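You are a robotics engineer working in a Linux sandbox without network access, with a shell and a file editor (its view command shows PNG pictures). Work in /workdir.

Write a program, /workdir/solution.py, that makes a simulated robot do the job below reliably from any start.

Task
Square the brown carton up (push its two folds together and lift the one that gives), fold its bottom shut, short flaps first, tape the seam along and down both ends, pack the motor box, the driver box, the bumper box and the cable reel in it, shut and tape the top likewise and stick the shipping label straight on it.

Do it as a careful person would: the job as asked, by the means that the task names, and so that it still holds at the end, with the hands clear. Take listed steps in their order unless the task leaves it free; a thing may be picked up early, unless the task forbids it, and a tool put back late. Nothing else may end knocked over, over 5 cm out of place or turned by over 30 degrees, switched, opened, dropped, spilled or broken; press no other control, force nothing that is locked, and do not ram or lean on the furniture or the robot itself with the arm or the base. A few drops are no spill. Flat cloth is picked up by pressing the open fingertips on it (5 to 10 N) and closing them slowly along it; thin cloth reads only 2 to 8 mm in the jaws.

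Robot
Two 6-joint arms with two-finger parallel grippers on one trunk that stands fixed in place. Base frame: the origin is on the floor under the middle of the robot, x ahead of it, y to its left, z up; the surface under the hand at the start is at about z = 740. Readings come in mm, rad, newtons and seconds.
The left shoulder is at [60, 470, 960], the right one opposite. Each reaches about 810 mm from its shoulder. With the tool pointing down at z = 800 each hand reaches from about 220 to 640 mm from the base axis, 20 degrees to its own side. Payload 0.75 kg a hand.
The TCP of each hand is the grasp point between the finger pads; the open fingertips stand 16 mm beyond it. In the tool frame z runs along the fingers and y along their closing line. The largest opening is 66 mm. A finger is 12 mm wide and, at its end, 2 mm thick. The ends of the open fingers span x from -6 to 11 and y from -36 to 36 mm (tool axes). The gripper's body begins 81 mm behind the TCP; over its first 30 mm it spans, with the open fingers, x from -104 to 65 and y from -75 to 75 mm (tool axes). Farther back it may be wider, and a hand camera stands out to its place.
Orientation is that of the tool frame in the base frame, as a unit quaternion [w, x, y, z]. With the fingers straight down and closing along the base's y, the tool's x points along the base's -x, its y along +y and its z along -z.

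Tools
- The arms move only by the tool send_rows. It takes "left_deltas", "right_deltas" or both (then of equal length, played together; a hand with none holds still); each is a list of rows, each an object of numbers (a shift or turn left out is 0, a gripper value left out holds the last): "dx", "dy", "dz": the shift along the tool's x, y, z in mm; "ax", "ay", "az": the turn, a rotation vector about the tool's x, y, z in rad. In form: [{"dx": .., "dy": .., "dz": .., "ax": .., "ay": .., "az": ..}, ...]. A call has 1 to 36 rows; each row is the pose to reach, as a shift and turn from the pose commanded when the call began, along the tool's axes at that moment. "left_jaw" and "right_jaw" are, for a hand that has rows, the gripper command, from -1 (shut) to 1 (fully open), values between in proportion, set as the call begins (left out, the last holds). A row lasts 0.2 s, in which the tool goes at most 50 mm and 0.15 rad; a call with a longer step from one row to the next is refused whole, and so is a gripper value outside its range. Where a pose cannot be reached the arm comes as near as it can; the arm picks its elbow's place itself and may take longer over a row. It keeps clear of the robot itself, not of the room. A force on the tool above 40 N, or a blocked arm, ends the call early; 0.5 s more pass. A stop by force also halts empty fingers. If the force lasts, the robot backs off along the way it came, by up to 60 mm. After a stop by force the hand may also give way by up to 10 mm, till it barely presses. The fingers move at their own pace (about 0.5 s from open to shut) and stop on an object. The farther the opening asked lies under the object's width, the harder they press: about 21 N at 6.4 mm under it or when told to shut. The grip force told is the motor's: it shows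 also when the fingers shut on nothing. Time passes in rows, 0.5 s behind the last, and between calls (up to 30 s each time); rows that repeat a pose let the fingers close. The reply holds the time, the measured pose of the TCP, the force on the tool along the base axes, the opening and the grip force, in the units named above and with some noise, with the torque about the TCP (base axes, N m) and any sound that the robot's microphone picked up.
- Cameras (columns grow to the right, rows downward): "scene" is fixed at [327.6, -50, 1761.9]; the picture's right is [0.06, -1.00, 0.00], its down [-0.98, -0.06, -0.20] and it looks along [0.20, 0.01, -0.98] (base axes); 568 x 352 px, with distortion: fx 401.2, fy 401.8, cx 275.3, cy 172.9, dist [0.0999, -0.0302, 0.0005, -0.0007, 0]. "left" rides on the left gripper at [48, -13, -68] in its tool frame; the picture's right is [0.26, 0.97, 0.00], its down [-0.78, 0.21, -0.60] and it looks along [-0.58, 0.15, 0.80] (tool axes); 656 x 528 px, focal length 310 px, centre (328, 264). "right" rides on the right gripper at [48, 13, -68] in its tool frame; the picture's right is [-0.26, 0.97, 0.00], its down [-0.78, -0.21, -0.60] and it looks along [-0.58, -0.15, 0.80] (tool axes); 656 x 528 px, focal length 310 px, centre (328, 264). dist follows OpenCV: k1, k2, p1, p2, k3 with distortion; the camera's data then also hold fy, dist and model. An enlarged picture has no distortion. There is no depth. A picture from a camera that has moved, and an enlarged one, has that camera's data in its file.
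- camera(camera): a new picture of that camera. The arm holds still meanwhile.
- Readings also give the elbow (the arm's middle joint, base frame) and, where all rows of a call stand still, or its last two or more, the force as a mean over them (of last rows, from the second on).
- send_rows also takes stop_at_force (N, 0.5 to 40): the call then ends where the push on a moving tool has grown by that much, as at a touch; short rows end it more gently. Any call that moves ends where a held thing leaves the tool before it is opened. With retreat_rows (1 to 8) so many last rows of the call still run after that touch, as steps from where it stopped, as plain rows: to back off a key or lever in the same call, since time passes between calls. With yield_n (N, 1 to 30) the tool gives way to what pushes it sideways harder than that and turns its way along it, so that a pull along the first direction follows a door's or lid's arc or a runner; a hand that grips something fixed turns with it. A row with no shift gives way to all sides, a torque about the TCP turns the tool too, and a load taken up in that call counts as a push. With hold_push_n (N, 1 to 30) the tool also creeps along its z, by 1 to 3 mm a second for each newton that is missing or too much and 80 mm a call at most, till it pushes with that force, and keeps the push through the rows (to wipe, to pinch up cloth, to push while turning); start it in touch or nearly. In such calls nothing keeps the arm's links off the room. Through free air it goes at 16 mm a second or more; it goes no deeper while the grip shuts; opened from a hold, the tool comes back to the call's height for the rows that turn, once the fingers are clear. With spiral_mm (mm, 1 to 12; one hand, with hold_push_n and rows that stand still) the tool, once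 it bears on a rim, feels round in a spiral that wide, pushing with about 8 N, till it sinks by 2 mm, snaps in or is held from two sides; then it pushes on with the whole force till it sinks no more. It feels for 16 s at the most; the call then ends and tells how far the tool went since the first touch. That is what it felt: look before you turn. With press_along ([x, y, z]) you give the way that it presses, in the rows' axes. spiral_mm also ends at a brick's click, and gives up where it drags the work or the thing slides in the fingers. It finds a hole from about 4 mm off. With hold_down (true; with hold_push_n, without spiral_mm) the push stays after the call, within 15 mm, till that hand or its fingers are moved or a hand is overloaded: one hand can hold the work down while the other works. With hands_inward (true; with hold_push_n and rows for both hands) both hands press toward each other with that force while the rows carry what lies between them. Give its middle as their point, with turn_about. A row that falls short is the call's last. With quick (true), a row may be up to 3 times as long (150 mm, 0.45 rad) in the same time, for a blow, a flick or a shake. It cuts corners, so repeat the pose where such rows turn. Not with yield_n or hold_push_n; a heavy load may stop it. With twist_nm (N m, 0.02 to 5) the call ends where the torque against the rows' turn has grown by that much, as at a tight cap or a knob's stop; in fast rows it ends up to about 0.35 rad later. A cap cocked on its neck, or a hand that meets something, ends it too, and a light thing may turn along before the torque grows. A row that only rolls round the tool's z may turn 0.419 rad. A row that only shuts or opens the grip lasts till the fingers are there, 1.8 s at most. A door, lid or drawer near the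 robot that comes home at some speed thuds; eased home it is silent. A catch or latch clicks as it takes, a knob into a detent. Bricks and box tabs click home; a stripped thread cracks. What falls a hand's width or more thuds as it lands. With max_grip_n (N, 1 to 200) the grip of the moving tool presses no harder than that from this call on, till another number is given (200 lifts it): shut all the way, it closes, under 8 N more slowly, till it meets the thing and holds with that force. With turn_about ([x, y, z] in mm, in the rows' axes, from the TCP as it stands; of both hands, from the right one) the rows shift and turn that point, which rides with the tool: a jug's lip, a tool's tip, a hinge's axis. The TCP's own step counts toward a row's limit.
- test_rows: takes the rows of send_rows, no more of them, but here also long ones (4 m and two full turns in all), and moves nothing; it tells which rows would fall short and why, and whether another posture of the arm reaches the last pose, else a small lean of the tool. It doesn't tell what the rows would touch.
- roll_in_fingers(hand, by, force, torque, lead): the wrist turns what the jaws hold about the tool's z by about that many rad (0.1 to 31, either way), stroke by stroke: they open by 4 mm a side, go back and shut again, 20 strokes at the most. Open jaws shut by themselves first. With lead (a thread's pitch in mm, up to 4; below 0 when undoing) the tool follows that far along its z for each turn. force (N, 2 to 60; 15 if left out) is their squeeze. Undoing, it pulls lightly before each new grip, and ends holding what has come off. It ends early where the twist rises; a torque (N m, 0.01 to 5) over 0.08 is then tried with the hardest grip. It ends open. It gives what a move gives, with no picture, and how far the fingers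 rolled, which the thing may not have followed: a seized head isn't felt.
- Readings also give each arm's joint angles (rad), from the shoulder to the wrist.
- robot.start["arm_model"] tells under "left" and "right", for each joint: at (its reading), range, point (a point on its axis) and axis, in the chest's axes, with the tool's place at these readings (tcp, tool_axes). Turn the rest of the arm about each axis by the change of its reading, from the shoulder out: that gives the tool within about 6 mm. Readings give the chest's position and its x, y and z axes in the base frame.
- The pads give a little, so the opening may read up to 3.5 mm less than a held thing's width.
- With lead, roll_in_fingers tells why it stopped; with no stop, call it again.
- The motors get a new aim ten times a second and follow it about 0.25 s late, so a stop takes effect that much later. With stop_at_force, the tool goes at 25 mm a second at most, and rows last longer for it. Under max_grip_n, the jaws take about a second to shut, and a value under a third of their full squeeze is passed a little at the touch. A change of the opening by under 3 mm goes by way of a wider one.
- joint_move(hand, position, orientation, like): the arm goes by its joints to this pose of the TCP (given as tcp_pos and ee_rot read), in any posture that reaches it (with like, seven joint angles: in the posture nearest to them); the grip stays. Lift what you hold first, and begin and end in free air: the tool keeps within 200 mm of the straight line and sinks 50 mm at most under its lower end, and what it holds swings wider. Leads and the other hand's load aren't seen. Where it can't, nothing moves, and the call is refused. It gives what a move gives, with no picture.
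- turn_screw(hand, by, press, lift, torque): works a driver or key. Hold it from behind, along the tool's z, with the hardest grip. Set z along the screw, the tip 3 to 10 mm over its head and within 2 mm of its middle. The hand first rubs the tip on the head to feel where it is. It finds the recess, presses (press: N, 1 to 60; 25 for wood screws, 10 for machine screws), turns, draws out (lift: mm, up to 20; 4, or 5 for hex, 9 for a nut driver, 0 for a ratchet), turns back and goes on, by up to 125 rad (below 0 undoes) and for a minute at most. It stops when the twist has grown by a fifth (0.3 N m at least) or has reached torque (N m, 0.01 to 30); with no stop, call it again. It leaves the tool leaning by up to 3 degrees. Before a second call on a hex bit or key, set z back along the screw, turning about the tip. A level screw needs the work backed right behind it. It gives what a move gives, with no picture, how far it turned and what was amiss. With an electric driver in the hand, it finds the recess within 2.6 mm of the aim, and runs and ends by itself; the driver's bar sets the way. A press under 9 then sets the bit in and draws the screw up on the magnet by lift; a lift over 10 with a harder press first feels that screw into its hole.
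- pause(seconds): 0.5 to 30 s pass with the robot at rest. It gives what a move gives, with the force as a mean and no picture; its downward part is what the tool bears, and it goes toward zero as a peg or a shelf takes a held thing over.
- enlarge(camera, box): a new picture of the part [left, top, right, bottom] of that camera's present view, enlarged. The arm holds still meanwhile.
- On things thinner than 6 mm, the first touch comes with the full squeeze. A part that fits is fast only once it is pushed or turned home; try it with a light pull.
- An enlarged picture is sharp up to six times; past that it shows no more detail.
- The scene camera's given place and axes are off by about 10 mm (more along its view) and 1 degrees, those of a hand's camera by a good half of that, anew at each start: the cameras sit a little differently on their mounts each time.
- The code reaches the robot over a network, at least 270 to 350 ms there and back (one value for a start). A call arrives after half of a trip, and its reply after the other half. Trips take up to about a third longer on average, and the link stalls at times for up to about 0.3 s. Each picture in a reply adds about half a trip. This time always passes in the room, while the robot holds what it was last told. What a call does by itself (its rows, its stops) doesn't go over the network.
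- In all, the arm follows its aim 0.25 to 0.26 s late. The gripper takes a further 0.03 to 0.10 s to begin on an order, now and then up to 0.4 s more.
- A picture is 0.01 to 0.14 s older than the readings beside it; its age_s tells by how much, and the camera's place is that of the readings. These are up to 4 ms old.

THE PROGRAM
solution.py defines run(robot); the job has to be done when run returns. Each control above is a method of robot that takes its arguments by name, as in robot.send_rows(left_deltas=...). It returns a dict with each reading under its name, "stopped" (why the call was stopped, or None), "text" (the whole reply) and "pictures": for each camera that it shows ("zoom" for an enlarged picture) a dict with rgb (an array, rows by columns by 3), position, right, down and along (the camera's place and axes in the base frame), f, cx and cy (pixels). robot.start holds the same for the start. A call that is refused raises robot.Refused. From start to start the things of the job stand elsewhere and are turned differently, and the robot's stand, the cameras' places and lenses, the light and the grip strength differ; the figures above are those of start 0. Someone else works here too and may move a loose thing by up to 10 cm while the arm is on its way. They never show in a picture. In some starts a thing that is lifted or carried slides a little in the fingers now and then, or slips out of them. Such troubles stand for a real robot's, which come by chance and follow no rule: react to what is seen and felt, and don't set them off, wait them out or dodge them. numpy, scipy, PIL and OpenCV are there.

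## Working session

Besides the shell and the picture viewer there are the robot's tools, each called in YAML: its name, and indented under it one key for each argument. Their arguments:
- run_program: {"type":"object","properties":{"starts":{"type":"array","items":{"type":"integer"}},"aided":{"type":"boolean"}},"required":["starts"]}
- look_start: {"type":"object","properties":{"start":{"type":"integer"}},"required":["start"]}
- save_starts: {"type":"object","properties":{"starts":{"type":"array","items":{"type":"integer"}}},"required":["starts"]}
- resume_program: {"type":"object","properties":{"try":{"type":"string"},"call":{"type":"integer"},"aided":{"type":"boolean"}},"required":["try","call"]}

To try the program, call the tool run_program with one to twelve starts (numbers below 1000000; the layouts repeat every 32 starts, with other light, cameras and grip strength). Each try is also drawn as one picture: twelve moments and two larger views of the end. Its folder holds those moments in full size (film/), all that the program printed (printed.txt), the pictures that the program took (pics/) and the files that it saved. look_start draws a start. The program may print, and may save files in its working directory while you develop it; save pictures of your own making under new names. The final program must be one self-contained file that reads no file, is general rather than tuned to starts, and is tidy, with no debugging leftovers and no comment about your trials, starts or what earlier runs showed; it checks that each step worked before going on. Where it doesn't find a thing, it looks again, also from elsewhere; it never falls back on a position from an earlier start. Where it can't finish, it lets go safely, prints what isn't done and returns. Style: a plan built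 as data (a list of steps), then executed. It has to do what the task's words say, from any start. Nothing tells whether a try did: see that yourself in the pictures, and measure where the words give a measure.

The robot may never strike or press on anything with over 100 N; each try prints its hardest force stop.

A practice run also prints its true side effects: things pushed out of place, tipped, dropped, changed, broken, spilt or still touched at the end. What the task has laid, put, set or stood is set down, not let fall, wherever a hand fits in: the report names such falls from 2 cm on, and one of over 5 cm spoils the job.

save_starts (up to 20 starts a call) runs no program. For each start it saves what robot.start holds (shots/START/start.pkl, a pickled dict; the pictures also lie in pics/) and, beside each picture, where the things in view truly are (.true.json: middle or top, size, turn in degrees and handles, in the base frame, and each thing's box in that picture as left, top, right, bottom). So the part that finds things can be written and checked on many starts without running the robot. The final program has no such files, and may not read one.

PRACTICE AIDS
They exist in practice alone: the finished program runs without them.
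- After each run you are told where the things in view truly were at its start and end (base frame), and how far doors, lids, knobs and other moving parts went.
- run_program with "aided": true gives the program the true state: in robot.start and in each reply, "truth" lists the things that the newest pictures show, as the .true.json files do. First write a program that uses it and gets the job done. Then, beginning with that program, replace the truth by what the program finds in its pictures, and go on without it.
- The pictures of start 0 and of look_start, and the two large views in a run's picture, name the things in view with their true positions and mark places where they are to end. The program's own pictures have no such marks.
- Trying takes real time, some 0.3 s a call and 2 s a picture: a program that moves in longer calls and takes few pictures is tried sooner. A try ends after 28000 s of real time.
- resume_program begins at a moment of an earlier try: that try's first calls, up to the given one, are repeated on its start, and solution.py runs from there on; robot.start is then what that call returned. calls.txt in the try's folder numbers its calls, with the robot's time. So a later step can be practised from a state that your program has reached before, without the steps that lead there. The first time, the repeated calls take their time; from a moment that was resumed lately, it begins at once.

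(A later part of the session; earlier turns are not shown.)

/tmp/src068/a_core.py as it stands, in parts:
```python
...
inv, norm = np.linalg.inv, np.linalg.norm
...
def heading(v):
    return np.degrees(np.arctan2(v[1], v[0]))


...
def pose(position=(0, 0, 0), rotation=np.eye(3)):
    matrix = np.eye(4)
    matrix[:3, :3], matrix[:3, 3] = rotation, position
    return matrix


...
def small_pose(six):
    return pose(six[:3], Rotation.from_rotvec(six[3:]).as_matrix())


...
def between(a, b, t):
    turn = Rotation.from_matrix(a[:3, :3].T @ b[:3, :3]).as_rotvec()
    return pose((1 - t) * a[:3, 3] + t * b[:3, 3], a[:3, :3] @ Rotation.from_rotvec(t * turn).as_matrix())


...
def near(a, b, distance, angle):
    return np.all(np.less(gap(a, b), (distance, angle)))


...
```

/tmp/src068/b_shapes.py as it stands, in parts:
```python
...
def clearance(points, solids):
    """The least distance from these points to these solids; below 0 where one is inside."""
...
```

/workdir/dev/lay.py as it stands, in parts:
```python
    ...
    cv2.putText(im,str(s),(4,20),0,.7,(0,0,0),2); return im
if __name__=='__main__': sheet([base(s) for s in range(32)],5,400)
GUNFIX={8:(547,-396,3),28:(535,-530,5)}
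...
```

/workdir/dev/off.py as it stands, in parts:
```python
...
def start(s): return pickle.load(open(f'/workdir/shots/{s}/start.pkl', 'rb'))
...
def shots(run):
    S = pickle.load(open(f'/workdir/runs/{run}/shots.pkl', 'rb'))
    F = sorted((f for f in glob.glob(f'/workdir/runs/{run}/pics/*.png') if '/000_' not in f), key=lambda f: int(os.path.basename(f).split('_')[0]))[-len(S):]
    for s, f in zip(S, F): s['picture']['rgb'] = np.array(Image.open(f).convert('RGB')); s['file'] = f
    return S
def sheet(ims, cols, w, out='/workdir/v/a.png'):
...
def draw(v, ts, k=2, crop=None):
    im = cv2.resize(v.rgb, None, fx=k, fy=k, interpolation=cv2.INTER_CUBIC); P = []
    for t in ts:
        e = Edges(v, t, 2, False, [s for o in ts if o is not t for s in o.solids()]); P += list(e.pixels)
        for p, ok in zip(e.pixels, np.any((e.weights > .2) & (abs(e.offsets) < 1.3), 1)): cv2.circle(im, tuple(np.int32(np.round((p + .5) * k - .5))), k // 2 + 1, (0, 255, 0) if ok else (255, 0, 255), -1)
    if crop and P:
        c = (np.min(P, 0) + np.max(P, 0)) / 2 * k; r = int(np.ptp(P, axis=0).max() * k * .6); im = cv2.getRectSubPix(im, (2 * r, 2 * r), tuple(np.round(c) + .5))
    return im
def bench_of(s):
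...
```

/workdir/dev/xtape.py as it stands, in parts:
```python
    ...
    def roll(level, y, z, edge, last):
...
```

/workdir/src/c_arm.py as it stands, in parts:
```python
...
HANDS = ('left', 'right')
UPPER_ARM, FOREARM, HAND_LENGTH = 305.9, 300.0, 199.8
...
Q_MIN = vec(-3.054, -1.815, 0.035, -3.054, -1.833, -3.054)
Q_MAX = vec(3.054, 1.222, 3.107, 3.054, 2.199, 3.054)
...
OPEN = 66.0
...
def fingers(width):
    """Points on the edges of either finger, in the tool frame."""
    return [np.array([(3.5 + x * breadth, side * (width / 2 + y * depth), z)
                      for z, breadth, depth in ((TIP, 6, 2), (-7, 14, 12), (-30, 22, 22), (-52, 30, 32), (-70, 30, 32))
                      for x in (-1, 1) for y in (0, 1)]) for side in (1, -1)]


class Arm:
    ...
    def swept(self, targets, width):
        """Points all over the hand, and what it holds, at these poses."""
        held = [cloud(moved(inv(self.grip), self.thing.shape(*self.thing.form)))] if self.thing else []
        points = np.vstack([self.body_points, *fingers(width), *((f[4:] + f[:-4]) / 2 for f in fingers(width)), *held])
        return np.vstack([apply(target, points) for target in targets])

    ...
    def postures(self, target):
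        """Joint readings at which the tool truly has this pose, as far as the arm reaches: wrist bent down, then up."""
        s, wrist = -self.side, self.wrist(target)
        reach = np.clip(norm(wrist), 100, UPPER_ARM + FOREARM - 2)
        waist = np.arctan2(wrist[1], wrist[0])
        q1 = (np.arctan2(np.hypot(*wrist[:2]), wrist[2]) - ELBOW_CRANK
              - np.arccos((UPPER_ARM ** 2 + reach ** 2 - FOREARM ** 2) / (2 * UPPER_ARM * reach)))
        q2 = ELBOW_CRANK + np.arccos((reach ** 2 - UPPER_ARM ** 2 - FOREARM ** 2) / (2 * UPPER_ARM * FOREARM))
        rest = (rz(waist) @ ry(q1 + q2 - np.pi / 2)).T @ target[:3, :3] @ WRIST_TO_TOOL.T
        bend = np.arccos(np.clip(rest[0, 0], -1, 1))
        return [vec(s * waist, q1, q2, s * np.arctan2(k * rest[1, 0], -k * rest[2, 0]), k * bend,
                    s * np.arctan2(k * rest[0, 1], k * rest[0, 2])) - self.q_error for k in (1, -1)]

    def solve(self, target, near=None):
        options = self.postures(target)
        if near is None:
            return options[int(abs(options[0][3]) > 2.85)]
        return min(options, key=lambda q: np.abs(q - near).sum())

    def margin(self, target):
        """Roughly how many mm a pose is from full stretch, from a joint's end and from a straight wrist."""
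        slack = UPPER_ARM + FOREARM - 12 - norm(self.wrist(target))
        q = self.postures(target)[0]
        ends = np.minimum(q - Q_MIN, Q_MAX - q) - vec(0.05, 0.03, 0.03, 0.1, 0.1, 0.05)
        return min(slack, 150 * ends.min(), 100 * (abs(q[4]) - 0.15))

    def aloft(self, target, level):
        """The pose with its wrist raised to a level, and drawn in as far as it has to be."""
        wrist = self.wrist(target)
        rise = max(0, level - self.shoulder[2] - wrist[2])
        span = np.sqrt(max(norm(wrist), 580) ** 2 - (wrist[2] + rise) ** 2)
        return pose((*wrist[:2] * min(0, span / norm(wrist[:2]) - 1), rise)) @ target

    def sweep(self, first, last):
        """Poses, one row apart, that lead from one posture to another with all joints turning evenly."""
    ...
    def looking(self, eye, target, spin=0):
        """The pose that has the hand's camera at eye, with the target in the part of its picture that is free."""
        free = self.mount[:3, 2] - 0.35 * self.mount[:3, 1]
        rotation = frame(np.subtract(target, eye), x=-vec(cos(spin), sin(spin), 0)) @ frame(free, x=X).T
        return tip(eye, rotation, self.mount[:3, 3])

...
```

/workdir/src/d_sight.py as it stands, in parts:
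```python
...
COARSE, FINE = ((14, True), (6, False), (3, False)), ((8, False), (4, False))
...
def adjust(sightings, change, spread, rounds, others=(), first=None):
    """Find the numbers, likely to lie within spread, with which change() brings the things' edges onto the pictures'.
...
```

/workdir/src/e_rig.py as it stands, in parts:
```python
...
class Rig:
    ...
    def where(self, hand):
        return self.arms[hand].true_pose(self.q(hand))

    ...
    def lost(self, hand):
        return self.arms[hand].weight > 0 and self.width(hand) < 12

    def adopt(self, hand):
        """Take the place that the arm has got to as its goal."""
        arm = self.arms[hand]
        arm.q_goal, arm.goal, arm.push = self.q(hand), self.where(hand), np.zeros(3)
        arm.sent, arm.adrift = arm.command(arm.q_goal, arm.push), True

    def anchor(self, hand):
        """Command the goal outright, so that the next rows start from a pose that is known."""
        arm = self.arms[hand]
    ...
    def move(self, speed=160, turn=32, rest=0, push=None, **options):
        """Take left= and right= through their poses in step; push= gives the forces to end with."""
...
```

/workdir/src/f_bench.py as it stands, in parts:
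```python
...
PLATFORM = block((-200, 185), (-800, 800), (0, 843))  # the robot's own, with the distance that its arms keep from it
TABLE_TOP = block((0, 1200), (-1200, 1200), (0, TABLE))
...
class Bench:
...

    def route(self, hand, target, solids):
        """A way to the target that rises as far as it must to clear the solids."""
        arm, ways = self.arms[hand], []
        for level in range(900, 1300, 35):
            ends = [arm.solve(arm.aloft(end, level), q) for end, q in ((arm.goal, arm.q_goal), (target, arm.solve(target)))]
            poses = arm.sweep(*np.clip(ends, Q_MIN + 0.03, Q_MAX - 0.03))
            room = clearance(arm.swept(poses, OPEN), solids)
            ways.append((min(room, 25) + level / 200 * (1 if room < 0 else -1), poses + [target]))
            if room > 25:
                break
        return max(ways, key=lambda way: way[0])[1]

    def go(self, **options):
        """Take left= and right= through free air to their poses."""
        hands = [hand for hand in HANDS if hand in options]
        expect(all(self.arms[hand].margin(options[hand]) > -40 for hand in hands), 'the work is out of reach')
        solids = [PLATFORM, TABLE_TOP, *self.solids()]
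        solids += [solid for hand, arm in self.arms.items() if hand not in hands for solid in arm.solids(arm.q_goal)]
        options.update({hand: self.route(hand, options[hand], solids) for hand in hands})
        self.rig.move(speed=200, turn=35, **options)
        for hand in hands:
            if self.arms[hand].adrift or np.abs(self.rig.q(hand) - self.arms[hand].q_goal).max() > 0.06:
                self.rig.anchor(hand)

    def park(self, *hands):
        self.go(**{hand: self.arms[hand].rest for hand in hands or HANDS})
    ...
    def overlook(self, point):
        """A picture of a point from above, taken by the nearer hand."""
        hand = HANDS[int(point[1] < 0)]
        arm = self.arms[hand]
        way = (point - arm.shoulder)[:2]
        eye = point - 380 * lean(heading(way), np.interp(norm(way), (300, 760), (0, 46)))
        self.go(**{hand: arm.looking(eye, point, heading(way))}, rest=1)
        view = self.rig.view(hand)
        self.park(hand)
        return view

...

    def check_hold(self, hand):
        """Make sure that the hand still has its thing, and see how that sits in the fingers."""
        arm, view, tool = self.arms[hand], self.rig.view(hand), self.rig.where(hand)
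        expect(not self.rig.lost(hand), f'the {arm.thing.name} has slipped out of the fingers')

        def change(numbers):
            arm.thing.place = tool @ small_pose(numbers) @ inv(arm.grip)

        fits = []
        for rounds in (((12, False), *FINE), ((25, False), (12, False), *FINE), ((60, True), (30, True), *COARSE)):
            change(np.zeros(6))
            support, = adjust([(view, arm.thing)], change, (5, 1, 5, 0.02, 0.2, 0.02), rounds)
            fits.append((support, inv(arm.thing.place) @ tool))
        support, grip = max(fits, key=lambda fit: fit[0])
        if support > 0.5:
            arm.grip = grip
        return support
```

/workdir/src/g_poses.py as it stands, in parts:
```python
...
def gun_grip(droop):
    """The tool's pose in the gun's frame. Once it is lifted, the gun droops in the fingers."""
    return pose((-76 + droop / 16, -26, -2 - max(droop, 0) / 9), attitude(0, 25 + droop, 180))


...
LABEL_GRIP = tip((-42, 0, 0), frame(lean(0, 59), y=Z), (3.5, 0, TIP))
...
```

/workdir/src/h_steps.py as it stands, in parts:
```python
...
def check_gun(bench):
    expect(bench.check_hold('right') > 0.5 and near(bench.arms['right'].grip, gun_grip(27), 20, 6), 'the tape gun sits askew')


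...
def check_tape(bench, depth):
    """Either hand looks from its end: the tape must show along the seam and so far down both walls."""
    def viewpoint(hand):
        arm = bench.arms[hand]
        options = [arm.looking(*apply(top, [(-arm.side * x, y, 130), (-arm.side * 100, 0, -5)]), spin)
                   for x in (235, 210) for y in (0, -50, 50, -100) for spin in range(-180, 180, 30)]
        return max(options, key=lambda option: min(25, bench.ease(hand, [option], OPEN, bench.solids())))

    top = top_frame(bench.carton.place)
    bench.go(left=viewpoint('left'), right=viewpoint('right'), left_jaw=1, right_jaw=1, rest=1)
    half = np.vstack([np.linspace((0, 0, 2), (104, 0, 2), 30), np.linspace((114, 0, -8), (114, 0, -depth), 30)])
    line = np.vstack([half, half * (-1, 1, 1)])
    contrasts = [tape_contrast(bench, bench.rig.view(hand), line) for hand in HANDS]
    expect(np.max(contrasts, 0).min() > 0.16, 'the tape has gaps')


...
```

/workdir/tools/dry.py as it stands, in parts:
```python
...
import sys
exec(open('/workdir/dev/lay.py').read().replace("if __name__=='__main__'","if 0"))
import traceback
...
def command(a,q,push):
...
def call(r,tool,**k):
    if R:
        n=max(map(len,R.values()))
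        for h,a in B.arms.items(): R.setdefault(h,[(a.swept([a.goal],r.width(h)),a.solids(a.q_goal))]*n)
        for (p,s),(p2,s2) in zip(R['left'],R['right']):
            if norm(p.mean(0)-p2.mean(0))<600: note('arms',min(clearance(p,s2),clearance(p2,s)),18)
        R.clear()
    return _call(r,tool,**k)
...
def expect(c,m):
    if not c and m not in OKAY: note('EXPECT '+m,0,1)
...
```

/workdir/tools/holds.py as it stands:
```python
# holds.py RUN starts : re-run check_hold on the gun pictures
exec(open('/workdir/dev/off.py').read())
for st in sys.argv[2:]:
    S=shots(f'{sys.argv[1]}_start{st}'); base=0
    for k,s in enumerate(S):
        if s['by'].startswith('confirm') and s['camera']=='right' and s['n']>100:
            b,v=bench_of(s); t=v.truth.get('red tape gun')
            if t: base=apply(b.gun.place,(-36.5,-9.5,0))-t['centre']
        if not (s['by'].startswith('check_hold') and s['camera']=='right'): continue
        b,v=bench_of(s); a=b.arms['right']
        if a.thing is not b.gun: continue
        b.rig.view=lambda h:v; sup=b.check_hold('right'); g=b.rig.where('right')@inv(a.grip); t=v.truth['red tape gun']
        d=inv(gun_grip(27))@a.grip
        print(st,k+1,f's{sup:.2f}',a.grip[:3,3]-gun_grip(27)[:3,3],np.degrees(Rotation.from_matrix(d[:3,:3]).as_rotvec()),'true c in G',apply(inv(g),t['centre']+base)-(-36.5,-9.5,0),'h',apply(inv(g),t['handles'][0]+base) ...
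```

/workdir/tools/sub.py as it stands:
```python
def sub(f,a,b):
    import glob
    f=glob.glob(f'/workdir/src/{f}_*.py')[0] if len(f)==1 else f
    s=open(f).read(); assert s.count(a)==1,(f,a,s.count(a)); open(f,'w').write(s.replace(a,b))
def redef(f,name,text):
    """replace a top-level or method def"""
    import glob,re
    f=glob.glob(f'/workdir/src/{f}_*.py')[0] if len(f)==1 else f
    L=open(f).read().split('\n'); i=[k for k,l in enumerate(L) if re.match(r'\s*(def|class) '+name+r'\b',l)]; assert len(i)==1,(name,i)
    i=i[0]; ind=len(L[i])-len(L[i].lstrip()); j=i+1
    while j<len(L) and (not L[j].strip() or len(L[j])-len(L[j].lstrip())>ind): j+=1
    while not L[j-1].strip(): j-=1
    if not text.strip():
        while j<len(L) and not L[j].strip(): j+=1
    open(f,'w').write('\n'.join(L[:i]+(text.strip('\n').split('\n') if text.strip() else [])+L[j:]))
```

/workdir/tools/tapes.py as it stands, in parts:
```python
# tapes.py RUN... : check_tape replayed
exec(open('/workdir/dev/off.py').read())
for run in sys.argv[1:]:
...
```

```bash
cd /workdir && python3 - <<'E'
exec(open('tools/sub.py').read())
redef('f','check_hold','''
    def check_hold(self, hand):
        """Make sure that the hand still has its thing, and see how that sits in the fingers."""
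        arm, view, tool = self.arms[hand], self.rig.view(hand), self.rig.where(hand)
        expect(not self.rig.lost(hand), f'the {arm.thing.name} has slipped out of the fingers')

        def fit(slide, rounds):
            def change(numbers):
                arm.thing.place = tool @ small_pose(numbers) @ inv(pose(slide * X) @ arm.grip)

            change(np.zeros(6))
            support, = adjust([(view, arm.thing)], change, (5, 1, 5, 0.02, 0.2, 0.02), rounds)
            return support, inv(arm.thing.place) @ tool

        fits = [fit(slide, ((12, False), *FINE)) for slide in (0, -10, 10, -20, 20)]
        fits += [fit(0, ((25, False), (12, False), *FINE)), fit(0, ((60, True), (30, True), *COARSE))]
        support, grip = max(fits, key=lambda fit: fit[0])
        if support > 0.5:
            arm.grip = grip
        return support
''')
sub('h',"min() > 0.16","min() > 0.2")
sub('f',"self.go(**{hand: arm.looking(eye, point, heading(way))}, rest=1)","self.go(**{hand: arm.looking(eye, point, heading(way)), hand + '_jaw': -1}, rest=1)")
E
python3 tools/holds.py 074 70 13 85 118 96
```

```text
70 69 s0.64 [-10.4  -1.2  -1.3] [-1.2 -4.6 -1.1] true c in G [ 1.2 -0.   0.9] h [-129.3  -26.9    4.6]
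70 72 s0.55 [-10.4  -0.7  11.1] [-0.3 -4.3  0.4] true c in G [ 0.8  0.4 14.9] h [-129.   -26.6   17.6]
70 79 s0.64 [-13.4  -0.7   1.4] [-0.3 -3.9  0.3] true c in G [-3.5 -0.7  5.5] h [-133.5  -26.8    6.8]
70 84 s0.77 [-9.4 -1.  -3.3] [-0.7 -3.4 -0.2] true c in G [1.  0.  0.2] h [-129.2  -26.6    1.2]
70 89 s0.84 [-9.8 -0.7 -2.8] [-0.3 -2.5  0.4] true c in G [ 0.1 -0.7 -0.4] h [-129.9  -26.     0.1]
70 92 s0.85 [-11.7  -0.7  -1.7] [-0.3 -1.3  0.4] true c in G [ 0.5 -1.5  1. ] h [-129.6  -27.3    1.4]
13 55 s0.76 [-1.9 -0.5 -0.1] [ 0.  -0.5  0.6] true c in G [-0.7 -0.3  0.1] h [-130.6  -26.3    0.1]
13 58 s0.71 [-1.5 -1.3 -0.3] [ 0.5 -0.5  0.2] true c in G [ 0.7 -0.8 -0.1] h [-129.   -28.5    0.9]
13 105 s0.69 [-0.9 -1.3  0.3] [ 0.4 -0.4  0.3] true c in G [-1.  -0.   0.8] h [-130.2  -27.7    0.8]
13 108 s0.74 [-1.1 -0.7  0.2] [ 0.1 -0.3  0.5] true c in G [-0.1 -0.4  0.2] h [-130.1  -26.8    1.2]
85 65 s0.79 [-2.9 -0.9 -0.6] [-0.3 -1.   0. ] true c in G [ 0.4 -1.   0.1] h [-129.3  -27.5    0.7]
85 68 s0.81 [-2.7 -0.9 -0.8] [-0.2 -0.9 -0. ] true c in G [1.8 0.7 1.6] h [-128.2  -25.3    2.5]
85 76 s0.78 [-2.5 -0.9 -0.6] [-0.3 -1.   0. ] true c in G [-0.3 -0.5 -1.7] h [-129.9  -27.5   -0.7]
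85 79 s0.80 [-2.3 -0.9 -0.8] [-0.2 -1.  -0. ] true c in G [1.8 0.4 2.2] h [-128.2  -25.7    2.1]
118 59 s0.86 [-3.8  0.4  1. ] [-0.7 -0.1  1.2] true c in G [ 0.8  0.3 -0.1] h [-129.6  -26.     1.2]
118 62 s0.83 [-3.8  0.7  0.9] [-0.9 -0.1  1.2] true c in G [ 0.4 -0.4  2. ] h [-129.8  -25.4    2.6]
118 70 s0.88 [-3.1  0.9  0. ] [-1.1 -0.9  1.3] true c in G [1.5 1.2 0.9] h [-129.9  -24.3    1.7]
118 73 s0.85 [-3.   1.  -0.2] [-1.  -0.8  1.3] true c in G [-0.  -0.2  1.8] h [-130.4  -24.1    2.5]
118 83 s0.87 [-3.3  0.3  0.1] [-0.7 -0.8  1.1] true c in G [ 0.8  0.1 -0.4] h [-129.8  -25.8    1. ]
118 86 s0.87 [-3.5  1.  -0. ] [-1.2 -0.7  1.4] true c in G [1.4 0.1 1.8] h [-128.9  -24.5    2.7]
118 96 s0.82 [-4.   1.4 -0.7] [-1.4 -1.3  1.5] true c in G [ 0.6  1.9 -0.3] h [-129.6  -23.2    0.8]
118 99 s0.76 [-4.1  1.6 -0.8] [-1.4 -1.4  1.6] true c in G [0.5 0.  1.4] h [-130.   -23.4    2. ]
118 163 s0.81 [-4.1  0.2  0.5] [-0.7 -0.5  1. ] true c in G [0.3 0.7 0.5] h [-129.5  -25.1    1.4]
118 166 s0.81 [-4.2  0.4  0.4] [-0.8 -0.6  1.1] true c in G [ 1.  -0.1  1.6] h [-129.1  -25.9    2.2]
96 72 s0.84 [-3.   0.6  1.6] [-0.4  0.   0.1] true c in G [-0.4  2.   1.3] h [-130.2  -23.2    1.6]
96 75 s0.83 [-3.   1.3  1.3] [-0.6  0.1  0.4] true c in G [-0.2  1.3  0.2] h [-131.4  -24.2    1.3]
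96 149 s0.82 [-1.9  1.2  1.3] [-0.8 -0.1  0.4] true c in G [-0.5  2.5  1. ] h [-131.4  -22.1    0.9]
96 152 s0.85 [-2.   1.9  1.1] [-1.1 -0.1  0.7] true c in G [-0.5  0.9  0.6] h [-130.8  -23.5    1.6]
```

```bash
cd /workdir && python3 - <<'E'
exec(open('/workdir/dev/off.py').read())
S=shots('074_start70'); ims=[]
for k in (69,72,79):
    b,v=bench_of(S[k-1]); a=b.arms['right']; tool=b.rig.where('right'); res=[]
    for dx in (0,-10,-20):
      for dz in (0,-6):
       for dr in (0,):
        g=pose((dx,0,dz))@gun_grip(27)
        def change(n): a.thing.place=tool@small_pose(n)@inv(g)
        change(np.zeros(6)); s,=adjust([(v,a.thing)],change,(5,1,5,.02,.2,.02),((12,False),*FINE)); g2=inv(a.thing.place)@tool
        d=inv(gun_grip(27))@g2; print(k,dx,dz,f'{s:.2f}',g2[:3,3]-gun_grip(27)[:3,3],np.degrees(Rotation.from_matrix(d[:3,:3]).as_rotvec())); res.append((s,a.thing.place))
    a.thing.place=max(res,key=lambda r:r[0])[1]; ims.append(draw(v,[b.gun],1))
sheet(ims,3,520)
E
```

```text
69 0 0 0.38 [-6.6 -1.1  7.2] [-1.4 -1.6 -0.6]
69 0 -6 0.36 [-6.8 -1.2 -0.7] [-1.2 -2.5 -0.4]
69 -10 0 0.64 [-10.4  -1.2  -1.3] [-1.2 -4.6 -1.1]
69 -10 -6 0.86 [-10.3  -0.7  -3.9] [-0.3 -3.2  0.5]
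69 -20 0 0.61 [-17.8  -0.6  -0.6] [-0.1  1.1  0.4]
69 -20 -6 0.44 [-19.7  -0.7  -8.9] [-0.3  9.1 -0.4]
72 0 0 0.39 [-4.9 -0.9  6.4] [-0.7 -3.3  0.1]
72 0 -6 0.40 [-5.2 -1.4  0.9] [-1.8 -2.7 -1.2]
72 -10 0 0.55 [-10.3  -1.1  -2. ] [-1.  -3.9 -0.7]
72 -10 -6 0.81 [-10.2  -0.8  -4.1] [-0.4 -3.2  0.3]
72 -20 0 0.54 [-19.2  -0.6   1.2] [-0.1  1.2  0.4]
72 -20 -6 0.42 [-18.7  -0.5  -9.1] [-0.   8.5  0.5]
79 0 0 0.36 [-4.6 -1.1  6.4] [-1.4 -2.8 -0.6]
79 0 -6 0.42 [-8.5 -1.1  0.9] [-1.1 -5.  -0.6]
79 -10 0 0.64 [-13.4  -0.7   1.4] [-0.3 -3.9  0.3]
79 -10 -6 0.84 [-9.7 -0.7 -4.4] [-0.3 -3.5  0.5]
79 -20 0 0.58 [-18.8  -0.5  -0.1] [0.  1.  0.3]
79 -20 -6 0.49 [-19.7  -0.5  -9.2] [-0.   6.5  0.3]
```

View /workdir/v/a.png

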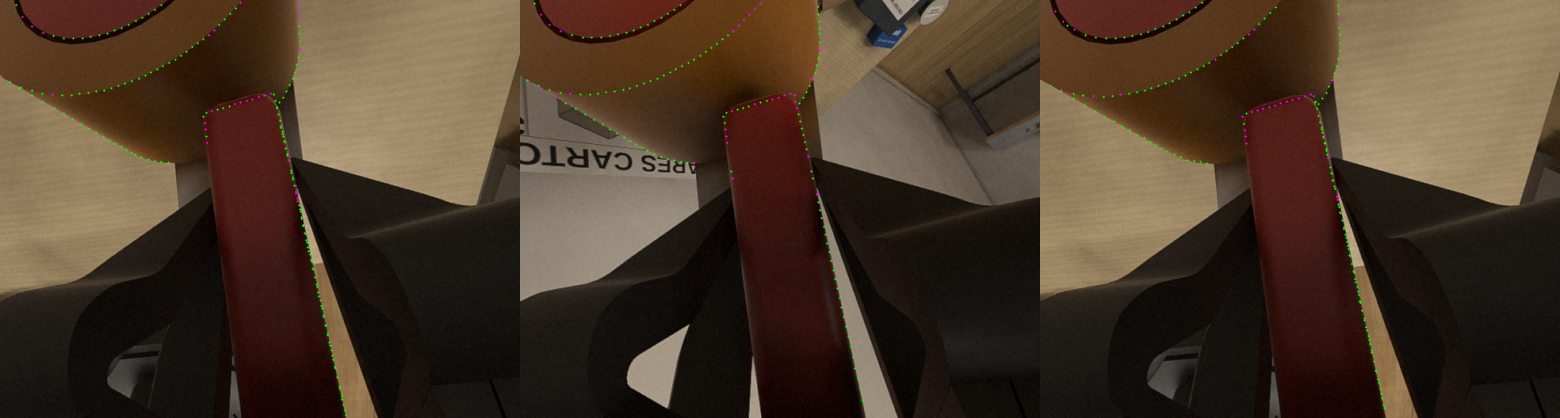

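```bash
cd /workdir && python3 - <<'E'
exec(open('tools/sub.py').read())
sub('f',"inv(pose(slide * X) @ arm.grip)","inv(pose(slide) @ arm.grip)")
sub('f','''        fits = [fit(slide, ((12, False), *FINE)) for slide in (0, -10, 10, -20, 20)]
        fits += [fit(0, ((25, False), (12, False), *FINE)), fit(0, ((60, True), (30, True), *COARSE))]
''','''        fits = [fit((x, 0, z), ((12, False), *FINE)) for x in (0, -8, 8, -16) for z in (0, -5, 5)]
        fits += [fit(0 * X, ((25, False), (12, False), *FINE)), fit(0 * X, ((60, True), (30, True), *COARSE))]
''')
sub('h',"expect(bench.check_hold('right') > 0.5 and near(bench.arms['right'].grip, gun_grip(27), 20, 6), 'the tape gun sits askew')","expect(bench.check_hold('right') > 0.55 and near(bench.arms['right'].grip, gun_grip(27), 20, 7), 'the tape gun sits askew')")
E
time python3 tools/holds.py 074 70 13 | cut -c1-130; grep -n "lay_tape" runs/074_start48/log.txt | tail -22 | cut -c1-200; cat tools/tape.py
```

```text
70 69 s0.87 [-10.4  -0.7  -3.9] [-0.3 -3.2  0.5] true c in G [ 1.1 -0.1 -0. ] h [-129.6  -26.5    0.8]
70 72 s0.62 [-10.3  -0.9  -3.6] [-0.6 -1.7  0.3] true c in G [0.6 0.2 2.3] h [-129.3  -26.6    0.8]
70 79 s0.84 [-9.7 -0.7 -4.4] [-0.3 -3.5  0.5] true c in G [ 0.1 -0.9 -0. ] h [-129.9  -26.8    0.7]
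70 84 s0.84 [-9.4 -0.7 -3.9] [-0.3 -3.2  0.4] true c in G [ 1.   0.1 -0. ] h [-129.2  -26.4    0.4]
70 89 s0.84 [-9.8 -0.7 -2.8] [-0.2 -2.5  0.4] true c in G [ 0.1 -0.7 -0.4] h [-129.9  -26.     0.1]
70 92 s0.87 [-11.7  -0.7  -1.6] [-0.3 -1.3  0.5] true c in G [ 0.5 -1.5  1. ] h [-129.6  -27.3    1.4]
13 55 s0.84 [-2.6  1.4 -0.1] [-1.1 -0.5  1.5] true c in G [-1.   0.6  0.1] h [-131.2  -23.     0.1]
13 58 s0.76 [-2.2  0.4 -0.2] [-0.5 -0.5  1. ] true c in G [ 0.4 -0.1 -0.1] h [-129.7  -25.7    0.9]
13 105 s0.82 [-1.7  1.   0.3] [-0.9 -0.3  1.4] true c in G [-1.3  1.1  0.8] h [-131.   -23.8    0.8]
13 108 s0.74 [-1.1 -0.7  0.2] [ 0.1 -0.3  0.5] true c in G [-0.1 -0.4  0.2] h [-130.1  -26.8    1.2]
201:  [158 t=392] lay_tape:1673 |l [463,-40,931] e[0.6,-0.9,6.3] F[3,-2,18] w20 |r [347,-19,1105] e[3.8,-3.9,-2.1] F[-1,-5,0] w22
202:  [159 t=399] lay_tape:1673 |l [463,-41,932] e[0.4,-1.2,6.7] F[2,-1,19] w20 |r [236,63,1018] e[0.5,-0.2,-1.7] F[0,-8,-4] w22
204:  [160 t=401] lay_tape:1673 |l [461,-39,931] e[-1.7,0.1,5.6] F[6,-5,20] w20 |r [241,53,1023] e[-0.5,-4.7,3.3] F[-6,13,-5] w22
206:  [161 t=403] lay_tape:1673 |l [461,-39,931] e[-1.7,0.1,5.6] F[3,-2,20] w20 |r [243,54,1003] e[-0.2,-5.6,-1.8] F[-7,4,0] w22
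208:  [162 t=405] lay_tape:1673 |l [461,-39,932] e[-1.6,0.1,6.9] F[2,-2,20] w20 |r [245,57,983] e[0.5,-5.0,-1.4] F[-6,4,-1] w22
209:  [163 t=407] lay_tape:1673 |l [462,-40,931] e[-1.2,-0.2,6.4] F[-1,1,16] w20 |r [238,68,978] e[-0.5,1.1,-3.1] F[1,-8,-3] w22
211:  [164 t=410] lay_tape:1673 |l [462,-40,931] e[-1.2,-0.2,6.4] F[-1,0,17] w20 |r [311,11,1152] e[0.8,-0.2,3.3] F[0,0,-6] w22
212:  [165 t=412] lay_tape:1678 |l [487,-7,978] e[1.0,-0.4,2.6] F[0,0,-4] w20
213:  [167 t=423] lay_tape:1679 |l [251,580,1078] e[0.1,0.0,-2.0] F[2,1,0] w20 |r [451,-549,915] e[0.8,-2.1,-2.0] F[0,0,-2] w22
251:  [197 t=504] lay_tape:1659 |l [384,-68,998] e[-1.6,-4.4,-0.2] F[-4,8,-1] w66 |r [588,-280,1127] e[0.8,1.3,-2.0] F[-8,-1,-8] w22
254:  [199 t=506] lay_tape:1660 |l [383,-66,961] e[-2.3,-2.2,-3.1] F[0,-1,2] w66
255:  [200 t=508] lay_tape:1661 |l [381,-61,933] e[-4.8,2.5,-11.3] F[0,0,6] w66
256:  [201 t=510] lay_tape:1662 |l [378,-64,932] e[-7.5,-0.2,2.9] F[-3,1,22] w44
261:  [204 t=515] lay_tape:1673 |l [380,-62,932] e[-9.6,-3.1,3.7] F[-1,-4,16] w44 |r [656,-230,1019] e[0.8,-0.6,-0.8] F[-6,-2,-4] w22
262:  [205 t=517] lay_tape:1673 |l [381,-61,931] e[-9.1,-2.3,2.7] F[-5,1,14] w44 |r [653,-233,990] e[-3.3,-3.4,-23.0] F[16,-2,-4] w22
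264:  [206 t=520] lay_tape:1673 |l [382,-60,931] e[-8.3,-1.5,2.5] F[-5,2,14] w44 |r [637,-225,1062] e[-13.4,-5.2,-1.4] F[7,-3,-7] w22
265:  [207 t=524] lay_tape:1673 |l [381,-61,932] e[-8.7,-2.0,3.8] F[-2,1,15] w44 |r [603,-185,1117] e[-0.9,-2.8,13.2] F[8,2,2] w22
267:  [208 t=526] lay_tape:1673 |l [381,-61,932] e[-8.7,-2.0,3.8] F[-2,-1,14] w44 |r [603,-184,1099] e[-0.4,0.1,3.2] F[7,2,6] w22
269:  [209 t=530] lay_tape:1673 |l [381,-60,932] e[-8.8,-1.8,3.7] F[-2,-1,14] w44 |r [521,-95,1104] e[15.6,14.3,-5.4] F[1,2,-3] w22
270:  [210 t=533] lay_tape:1670 |l [469,-35,950] e[0.4,-1.1,0.4] F[-8,6,-1] w20
271:  [211 t=535] lay_tape:1671 |l [469,-35,931] e[0.3,-0.9,6.4] F[5,-4,17] w20
272:  [212 t=538] lay_tape:1673 |l [469,-35,932] e[-0.1,-1.2,6.8] F[1,0,19] w20 |r [464,-47,1108] e[29.8,10.7,-1.9] F[4,2,-5] w22
# tape.py run : strokes of each pass (right lag along,across,up in carton frame; R = rip)
import sys,glob,re,numpy as np
for R in sorted(glob.glob(f'/workdir/runs/{sys.argv[1]}_start*')):
    if sys.argv[2:] and R.split('start')[-1] not in sys.argv[2:]: continue
    on=False; out=''
    for l in open(R+'/log.txt'):
        m=re.search(r'SEEN.* h(-?\d+)',l)
        if m: h=(int(m[1])+60)%180-60; err=re.search(r'ERR (\S+)|$',l)[1]
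        if l.startswith('=='): k=int(l.split()[1]); on=False
        if 'HOLD' in l and 'gun' in l and k in (8,17): on=True; n=0; out+=f'\n{R.split("start")[-1]}.{k}'
        elif on and 'HEARD' in l: out+=' '+'R'*l.count('rip')+'S'*l.count('snap')
        elif on and l.startswith('  ['):
            e=re.search(r'\|r \S+ e(\[.*?\])',l); n+=1
            if 'lay_tape' not in l: on=False; continue
            if not e: continue
            e=eval(e[1]); c,s=np.cos(np.radians(h)),np.sin(np.radians(h)); out+=('' if out[-1] in 'RS' else ' ')+'%d,%d,%d|'%tuple(np.round((c*e[0]+s*e[1],-s*e[0]+c*e[1],e[2])))
        elif 'FAILED' in l and k in (8,17): out+=' FAIL '+l[7:30].strip(); on=False
    if out: print(out[1:].replace('| ','|'))
real	0m7.130s
user	0m6.937s
sys	0m0.156s
```

```bash
cd /workdir && sed -n 272,300p runs/074_start48/log.txt | cut -c1-260; tail -12 runs/074_start48/calls.txt | cut -c1-300; grep -n "FAILED\|TEXT" runs/074_start96/log.txt | cut -c1-330 | tail -8; tail -12 runs/074_start96/printed.txt | cut -c1-300 | grep -v '^ *$'
```

```text
  [212 t=538] lay_tape:1673 |l [469,-35,932] e[-0.1,-1.2,6.8] F[1,0,19] w20 |r [464,-47,1108] e[29.8,10.7,-1.9] F[4,2,-5] w22
FAILED the roller has left its way
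  [213 t=540] withdraw:1843 |l [468,-36,932] e[-0.3,-1.5,7.2] F[2,-1,19] w45
  [214 t=541] withdraw:1844 |l [468,-21,966] e[-1.8,-0.9,2.4] F[1,-1,-3] w45 |r [437,-43,1164] e[13.7,22.6,14.4] F[1,2,-6] w22
  [215 t=547] withdraw:1850 |l [251,580,1079] e[0.6,-0.4,-1.1] F[3,1,2] w45
   HEARD 216 snap
   STOPPED 217 put_gun_back:1688 stopped in row 4 (right hand): the arm was blocked; the commanded pose is now the measured one
  [217 t=558] put_gun_back:1688 |r [559,-563,1093] e[0.0,0.0,0.0] F[-1,1,-4] w22
  [218 t=560] withdraw:1843 |l [250,580,1078] e[-0.3,0.5,-1.7] F[0,2,0] w66
   TEXT 219 withdraw:1844 right hand out of reach, approached as far as the arm can: row 1 (row 1: joint 3, 5 at its end (1 is at the shoulder); short by 28.0 mm and 0.035 rad)
  [219 t=561] withdraw:1844 |l [253,581,1091] e[2.2,1.2,-34.0] F[-2,-2,-3] w66 |r [559,-563,1091] e[0.3,0.5,-46.5] F[0,0,-3] w22
  [220 t=562] withdraw:1850 |l [252,580,1046] e[1.2,0.4,-33.6] F[3,2,3] w66
   TEXT 222 put_gun_back:1688 right hand out of reach, approached as far as the arm can: row 2 (row 2: joint 3, 5 at its end (1 is at the shoulder); short by 19.0 mm and 0.052 rad)
  [222 t=565] put_gun_back:1688 |r [564,-564,1081] e[56.5,-14.9,145.1] F[-4,1,-7] w22
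   STOPPED 224 put_gun_back:1689 stopped in row 3 (right hand): the arm was blocked; the commanded pose is now the measured one
  [224 t=570] put_gun_back:1689 |r [593,-570,1042] e[0.0,0.0,0.0] F[-4,1,-10] w22
== 8 tape the bottom call 224 t=570
   PIC 68 n=225 scene find_folded:1548
   SEEN scene 0.61 brown carton [463,-101,864] h-37 [88,90,88,90,90,0,0,0,0] ERR [4.8,-2.8,0.0] 0.9deg z[0.0,-0.0,-1.0] true [88,-99,-99,-99,-99,-99,-99,-99,-99]
   PIC 69 n=226 scene find_square:1452
   SEEN scene 0.61 brown carton [463,-101,864] h-38 [88,90,88,90,90,0,0,0,0] ERR [4.6,-2.7,0.0] 0.9deg z[0.0,-0.0,-1.0] true [88,-99,-99,-99,-99,-99,-99,-99,-99]
   TEXT 227 carry:1482 right hand out of reach, approached as far as the arm can: row 10 (row 10: joint 3 at its end (1 is at the shoulder); short by 13.0 mm and 0.122 rad)
   TEXT 228 carry:1482 right hand out of reach, approached as far as the arm can: row 1 (row 1: joint 3 at its end (1 is at the shoulder); short by 4.0 mm and 0.052 rad)
  [228 t=577] carry:1482 |l [386,517,1060] e[72.7,566.4,199.7] F[-4,1,-2] w0 |r [597,-483,1053] e[39.6,-255.5,190.0] F[4,-1,0] w22
FAILED it found no way there; nothing moved
  [230 t=581] withdraw:1843 |l [311,-47,855] e[-3.0,2.3,-5.8] F[-1,4,2] w25
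   TEXT 231 withdraw:1844 right hand out of reach, approached as far as the arm can: row 1 (row 1: the arm is stretched; short by 25.0 mm and 0.017 rad)
  [231 t=583] withdraw:1844 |l [311,-47,871] e[13.9,-1.8,-24.5] F[0,-7,-3] w25 |r [601,-483,1039] e[35.4,-239.9,142.3] F[-1,0,-9] w22
  [232 t=590] withdraw:1850 |l [263,572,1053] e[12.9,-8.3,-26.9] F[4,1,2] w25
270 670.7 s send_rows
271 671.9 s joint_move
272 673.4 s send_rows
273 675.5 s send_rows
274 677.4 s joint_move
275 679.4 s send_rows
276 681.0 s send_rows
277 682.7 s send_rows
278 684.4 s send_rows
279 685.7 s send_rows
280 688.7 s joint_move
281 690.7 s send_rows
327:FAILED the motor box is not where it should be
619:   TEXT 477 take_label:1773 left hand out of reach, approached as far as the arm can: row 2 (row 2: joint 6 at its end (1 is at the shoulder); short by 14.0 mm and 0.017 rad)
621:FAILED it found no way there; nothing moved
623:   TEXT 479 withdraw:1844 left hand out of reach, approached as far as the arm can: row 1 (row 1: joint 6 at its end (1 is at the shoulder); short by 12.0 mm and 0.0 rad)
625:   TEXT 480 withdraw:1850 left hand out of reach, approached as far as the arm can: row 2 (row 2: joint 6 at its end (1 is at the shoulder); short by 23.0 mm and 0.052 rad)
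632:FAILED it found no way there; nothing moved
641:FAILED it found no way there; nothing moved
650:FAILED it found no way there; nothing moved
Could not withdraw: it found no way there; nothing moved
Could not withdraw: it found no way there; nothing moved
== 18 take the label call 490 t=1218
Could not take the label: it found no way there; nothing moved
Could not withdraw: it found no way there; nothing moved
Could not withdraw: it found no way there; nothing moved
== 18 take the label call 497 t=1231
Could not take the label: it found no way there; nothing moved
Could not withdraw: it found no way there; nothing moved
Could not withdraw: it found no way there; nothing moved
stopped at 18 call 504
```

```bash
cd /workdir && sed -n 612,634p runs/074_start96/log.txt | cut -c1-200; python3 - <<'E'
exec(open('/workdir/dev/off.py').read())
np.set_printoptions(precision=2)
for st,lo in ((48,196),(96,470)):
    S=pickle.load(open(f'/workdir/runs/074_start{st}/shots.pkl','rb'))
    last=None
    for s in S:
        if s['n']>lo:
            h='right' if st==48 else 'left'
            q=np.delete(s['reading'][h+'_joint angles'],2); d=pickle.loads(s['state'])
            if last is None or abs(q-last).max()>.02: print(st,s['n'],s['by'],q,d['arms'][h]['q_goal'])
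            last=q
s=start(0); print([ (j['range']) for j in s['arm_model']['right']['joints']] if 'joints' in s['arm_model']['right'] else s['arm_model']['right'])
E
```

```text
  [471 t=1180] take_label:1766 |l [250,579,1081] e[-0.9,-0.8,0.6] F[3,2,2] w66 |r [-78,-709,1079] e[1.6,3.5,-1.0] F[-2,-5,1] w66
   PIC 158 n=472 scene take_label:1767
   SEEN scene 0.82 label feeder [658,112,816] ERR [3.0,-0.1,0.5] yaw 1 tilt 0
  [473 t=1187] take_label:1768 |l [580,148,824] e[1.4,-1.5,0.4] F[-4,3,3] w23
  [474 t=1189] take_label:1769 |l [608,134,825] e[0.8,-0.3,1.6] F[-6,4,2] w23
  [475 t=1191] take_label:1770 |l [610,133,833] e[3.5,-1.6,8.8] F[-10,6,7] w0
  [476 t=1194] take_label:1771 |l [572,153,905] e[0.7,0.5,1.6] F[5,-4,-4] w0
   TEXT 477 take_label:1773 left hand out of reach, approached as far as the arm can: row 2 (row 2: joint 6 at its end (1 is at the shoulder); short by 14.0 mm and 0.017 rad)
  [477 t=1196] take_label:1773 |l [570,155,965] e[159.4,270.8,26.8] F[1,0,-2] w0
FAILED it found no way there; nothing moved
  [478 t=1198] withdraw:1843 |r [-78,-707,1079] e[2.0,5.4,-1.4] F[-1,-3,0] w66
   TEXT 479 withdraw:1844 left hand out of reach, approached as far as the arm can: row 1 (row 1: joint 6 at its end (1 is at the shoulder); short by 12.0 mm and 0.0 rad)
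  [479 t=1199] withdraw:1844 |l [570,155,993] e[171.5,259.7,18.9] F[5,-3,-2] w0 |r [-79,-708,1093] e[1.0,4.4,-32.1] F[2,3,-3] w66
   TEXT 480 withdraw:1850 left hand out of reach, approached as far as the arm can: row 2 (row 2: joint 6 at its end (1 is at the shoulder); short by 23.0 mm and 0.052 rad)
  [480 t=1201] withdraw:1850 |l [580,173,993] e[329.0,-407.4,-87.0] F[5,-4,-4] w0
  [481 t=1202] withdraw:1843 |r [-79,-708,1094] e[0.8,4.1,-31.5] F[2,3,-2] w66
  [482 t=1204] withdraw:1844 |l [545,191,1021] e[294.5,-389.4,-104.3] F[6,-4,-2] w0 |r [-79,-709,1139] e[1.0,3.4,-30.9] F[3,2,-2] w66
  [483 t=1206] withdraw:1850 |l [576,173,1001] e[325.5,-407.3,-79.1] F[-5,2,2] w0
== 18 take the label call 483 t=1206
  [484 t=1208] take_label:1766 |l [576,172,1002] e[325.9,-407.6,-78.2] F[-6,3,2] w0 |r [-81,-711,1050] e[-0.8,1.9,-30.2] F[-2,-4,2] w66
FAILED it found no way there; nothing moved
  [485 t=1210] withdraw:1843 |r [-81,-711,1050] e[-0.8,1.9,-30.2] F[-2,-4,2] w66
  [486 t=1212] withdraw:1844 |l [546,191,1021] e[295.8,-389.3,-104.3] F[5,-2,-3] w0 |r [-80,-709,1095] e[-0.3,3.5,-30.5] F[2,1,-3] w66
48 198 glimpse:955 [ 0.18  0.47  0.83  0.52  1.41 -0.72] [ 0.18  0.47  0.83  0.52  1.42 -0.71]
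48 225 find_folded:1548 [-0.16  0.96  0.07 -0.04  2.08  2.95] [-0.16  0.96  0.07 -0.04  2.08  2.95]
48 244 find_folded:1548 [-0.15  1.04  0.06 -0.01  2.07  2.83] [-0.15  1.04  0.06 -0.01  2.07  2.83]
48 263 find_folded:1548 [-0.15  1.07  0.04 -0.01  2.08  2.88] [-0.15  1.07  0.04 -0.01  2.08  2.88]
96 472 take_label:1767 [-0.5  -0.48  1.96 -0.07  1.66 -0.53] [-0.5  -0.47  1.96 -0.07  1.66 -0.54]
{'at': [0.73478, 0.24819, 0.0, 1.52646, 0.00087, 1.38806, 0.72955], 'range': [[-3.05433, 3.05433], [-1.81514, 1.22173], [0.0, 0.0], [0.03491, 3.10669], [-3.05433, 3.05433], [-1.8326, 2.19911], [-3.05433, 3.05433]], 'point': [[60.0, -470.0, -48.1], [60.0, -470.0, 0.0], [60.0, -470.0, 0.0], [157.5, -381.9, 276.2], [302.8, -250.6, 235.7], [375.5, -185.0, 215.5], [373.8, -186.4, 110.7]], 'axis': [[0.0, 0.0, 1.0], [-0.6704, 0.742, 0.0], [0.0, 0.0, 0.0], [-0.6704, 0.742, 0.0], [0.7267, 0.6565, -0.2024], [-0.6702, 0.7421, 0.0009], [-0.0163, -0.0135, -0.9998]], 'slides': [False, False, False, False, False, False, False], 'tcp': [372.3, -187.7, 15.8], 'tool_axes': [[-0.9999, -0.0041, 0.0155], [-0.0043, 0.9999, -0.0134], [-0.0155, -0.0135, -0.9998]]}
```

```bash
cd /workdir && python3 - <<'E'
exec(open('/workdir/dev/lay.py').read().replace("if __name__=='__main__'","if 0"))
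np.set_printoptions(precision=2)
for s in range(32):
    b=bench_of(s); a=b.arms['left']; F=b.feeder.place; q=a.solve(F@pose(-32*X)@LABEL_GRIP); o=[q[3:]]; last=F@pose(-32*X)@LABEL_GRIP; m=9
    for x,z in ((0,0),(0,40),(-40,80),(-40,200)):
        T=F@pose((x,0,z))@LABEL_GRIP
        for t in np.linspace(0,1,8): q=a.solve(between(last,T,t),q); m=min(m,abs(q[4]))
        last=T; o.append(q[3:])
    if m<.3: print(s,f'min {m:.2f}',*o)
E
```

```text
0 min 0.08 [ 0.26 -0.32 -1.77] [ 0.33 -0.23 -1.84] [ 0.49 -0.16 -2.01] [ 0.53 -0.16 -2.05] [-0.39  0.21 -1.14]
13 min 0.03 [ 0.06 -0.35 -1.61] [ 0.07 -0.27 -1.63] [ 0.1  -0.18 -1.66] [ 0.11 -0.17 -1.67] [-0.12  0.17 -1.44]
17 min 0.06 [-0.08 -0.72 -1.54] [-0.08 -0.64 -1.54] [-0.1  -0.51 -1.51] [-0.14 -0.43 -1.48] [-2.39 -0.08  0.79]
19 min 0.26 [-2.68  0.6   1.34] [-2.67  0.53  1.3 ] [-2.56  0.43  1.18] [-2.43  0.4   1.06] [-1.22  0.28 -0.2 ]
20 min 0.16 [-0.28 -0.58 -1.42] [-0.29 -0.51 -1.4 ] [-0.36 -0.41 -1.32] [-0.46 -0.36 -1.23] [-2.05 -0.18  0.39]
```

```bash
cd /workdir && python3 - <<'E'
exec(open('tools/sub.py').read())
sub('c',"UPPER_ARM + FOREARM - 2)","UPPER_ARM + FOREARM - 6)")
redef('f','route','''
    def route(self, hand, target, solids):
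        """A way to the target that rises as far as it must to clear the solids."""
        def upright(a, b):  # a straight line does, unless it would whirl the wrist round
            return arm.sweep(a, b) if a[4] * b[4] < 0 or abs(a[3] - b[3]) > 0.6 else []

        arm, ways = self.arms[hand], []
        first, last = arm.q_goal, arm.solve(target)
        for level in range(900, 1300, 35):
            up, over = (np.clip(arm.solve(arm.aloft(end, level), q), Q_MIN + 0.03, Q_MAX - 0.03)
                        for end, q in ((arm.goal, first), (target, last)))
            poses = arm.sweep(up, over)
            room = clearance(arm.swept(poses, OPEN), solids)
            ways.append((min(room, 25) + level / 200 * (1 if room < 0 else -1), up, poses, over))
            if room > 25:
                break
        _, up, poses, over = max(ways, key=lambda way: way[0])
        return upright(first, up) + poses + upright(over, last) + [target]
''')
redef('f','go','''
    def go(self, **options):
        """Take left= and right= through free air to their poses."""
        hands = [hand for hand in HANDS if hand in options]
        expect(all(self.arms[hand].margin(options[hand]) > -40 for hand in hands), 'the work is out of reach')
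        solids = [PLATFORM, TABLE_TOP, *self.solids()]
        solids += [solid for hand, arm in self.arms.items() if hand not in hands for solid in arm.solids(arm.q_goal)]
        options.update({hand: self.route(hand, options[hand], solids) for hand in hands})
        self.rig.anchor(hand for hand in hands if self.arms[hand].adrift)
        self.rig.move(speed=200, turn=35, **options)
        self.rig.anchor(hand for hand in hands
                        if self.arms[hand].adrift or np.abs(self.rig.q(hand) - self.arms[hand].q_goal).max() > 0.06)
''')
redef('e','adopt','''
    def adopt(self, hand):
        """Take the place that the arm has got to as its goal."""
        arm = self.arms[hand]
        arm.goal, arm.push = self.where(hand), np.zeros(3)
        arm.q_goal = arm.solve(arm.goal, self.q(hand))
        arm.sent, arm.adrift = arm.command(arm.q_goal, arm.push), True
''')
redef('e','anchor','''
    def anchor(self, hands):
        """Command their goals outright, so that the next rows start from poses and postures that are known."""
        for arm in map(self.arms.get, hands):
            turn = np.roll(Rotation.from_matrix(arm.sent[:3, :3]).as_quat(), 1)
            try:
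                self.call('joint_move', hand=arm.name, position=arm.sent[:3, 3].tolist(), orientation=turn.tolist(),
                          like=np.insert(arm.q_goal, 2, 0).tolist())
                arm.adrift = False
            except self.robot.Refused:
                if not near(self.where(arm.name), arm.goal, 15, 6):
                    self.adopt(arm.name)
                    raise
''')
E
grep -n "adrift" src/*.py; sed -n 1,12p runs/074_start13/calls.txt
```

```text
src/c_arm.py:57:        self.adrift = False  # the pose last commanded is known only roughly
src/e_rig.py:45:        arm.sent, arm.adrift = arm.command(arm.q_goal, arm.push), True
src/e_rig.py:54:                arm.adrift = False
src/e_rig.py:91:                self.arms[hand].adrift |= f'{hand} hand out of reach' in reply['text']
src/f_bench.py:73:        self.rig.anchor(hand for hand in hands if self.arms[hand].adrift)
src/f_bench.py:76:                        if self.arms[hand].adrift or np.abs(self.rig.q(hand) - self.arms[hand].q_goal).max() > 0.06)
1 4.8 s send_rows
2 5.8 s joint_move
3 6.9 s joint_move
4 7.2 s camera
5 9.6 s enlarge
6 15.7 s send_rows
7 16.0 s camera
8 16.5 s camera
9 20.2 s send_rows
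10 20.6 s camera
11 21.1 s camera
12 25.7 s send_rows
```

```bash
cd /workdir && for r in runs/0[5-7]*_start*; do [ -f $r/log.txt ] && grep -A1 -m2 "TEXT" $r/log.txt | sed -e 's/hand out of reach, approached as far as the arm can//; s/(1 is at the shoulder)//; s/F\[[^]]*\]//g' | tr '\n' ' ' | sed "s#^#${r#runs/} #" | cut -c1-260 | grep . ; done | tail -22
```

```text
066_start50    TEXT 91 square_up:1337 right : row 22 (row 22: joint 6 at its end ; short by 29.0 mm and 0.052 rad)   [91 t=199] square_up:1337 |l [613,254,1003] e[-8.4,273.9,202.1]  w0 |r [310,-92,888] e[2.7,6.7,70.8]  w66 --    TEXT 94 withdraw:1684 left : ro
067_start36    TEXT 330 shift:1465 right : row 10 (row 10: joint 2 at its end ; short by 6.0 mm and 0.07 rad)   [330 t=810] shift:1465 |l [409,32,877] e[-3.9,-3.7,-2.5]  w0 |r [580,-161,882] e[-23.7,-19.6,5.6]  w0    TEXT 331 shift:1465 right : row 2 (row 2: j
068_start48    TEXT 211 shift:1472 right : row 19 (row 19: joint 2 at its end ; short by 26.0 mm and 0.017 rad)   [211 t=550] shift:1472 |l [466,387,1037] e[121.3,398.7,176.2]  w0 |r [578,-196,889] e[-2.8,3.8,26.4]  w0 --    TEXT 221 shift:1472 right : row 19 
074_start48    TEXT 219 withdraw:1844 right : row 1 (row 1: joint 3, 5 at its end ; short by 28.0 mm and 0.035 rad)   [219 t=561] withdraw:1844 |l [253,581,1091] e[2.2,1.2,-34.0]  w66 |r [559,-563,1091] e[0.3,0.5,-46.5]  w22 --    TEXT 222 put_gun_back:1688 ri
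074_start96    TEXT 477 take_label:1773 left : row 2 (row 2: joint 6 at its end ; short by 14.0 mm and 0.017 rad)   [477 t=1196] take_label:1773 |l [570,155,965] e[159.4,270.8,26.8]  w0 --    TEXT 479 withdraw:1844 left : row 1 (row 1: joint 6 at its end ; sho
```

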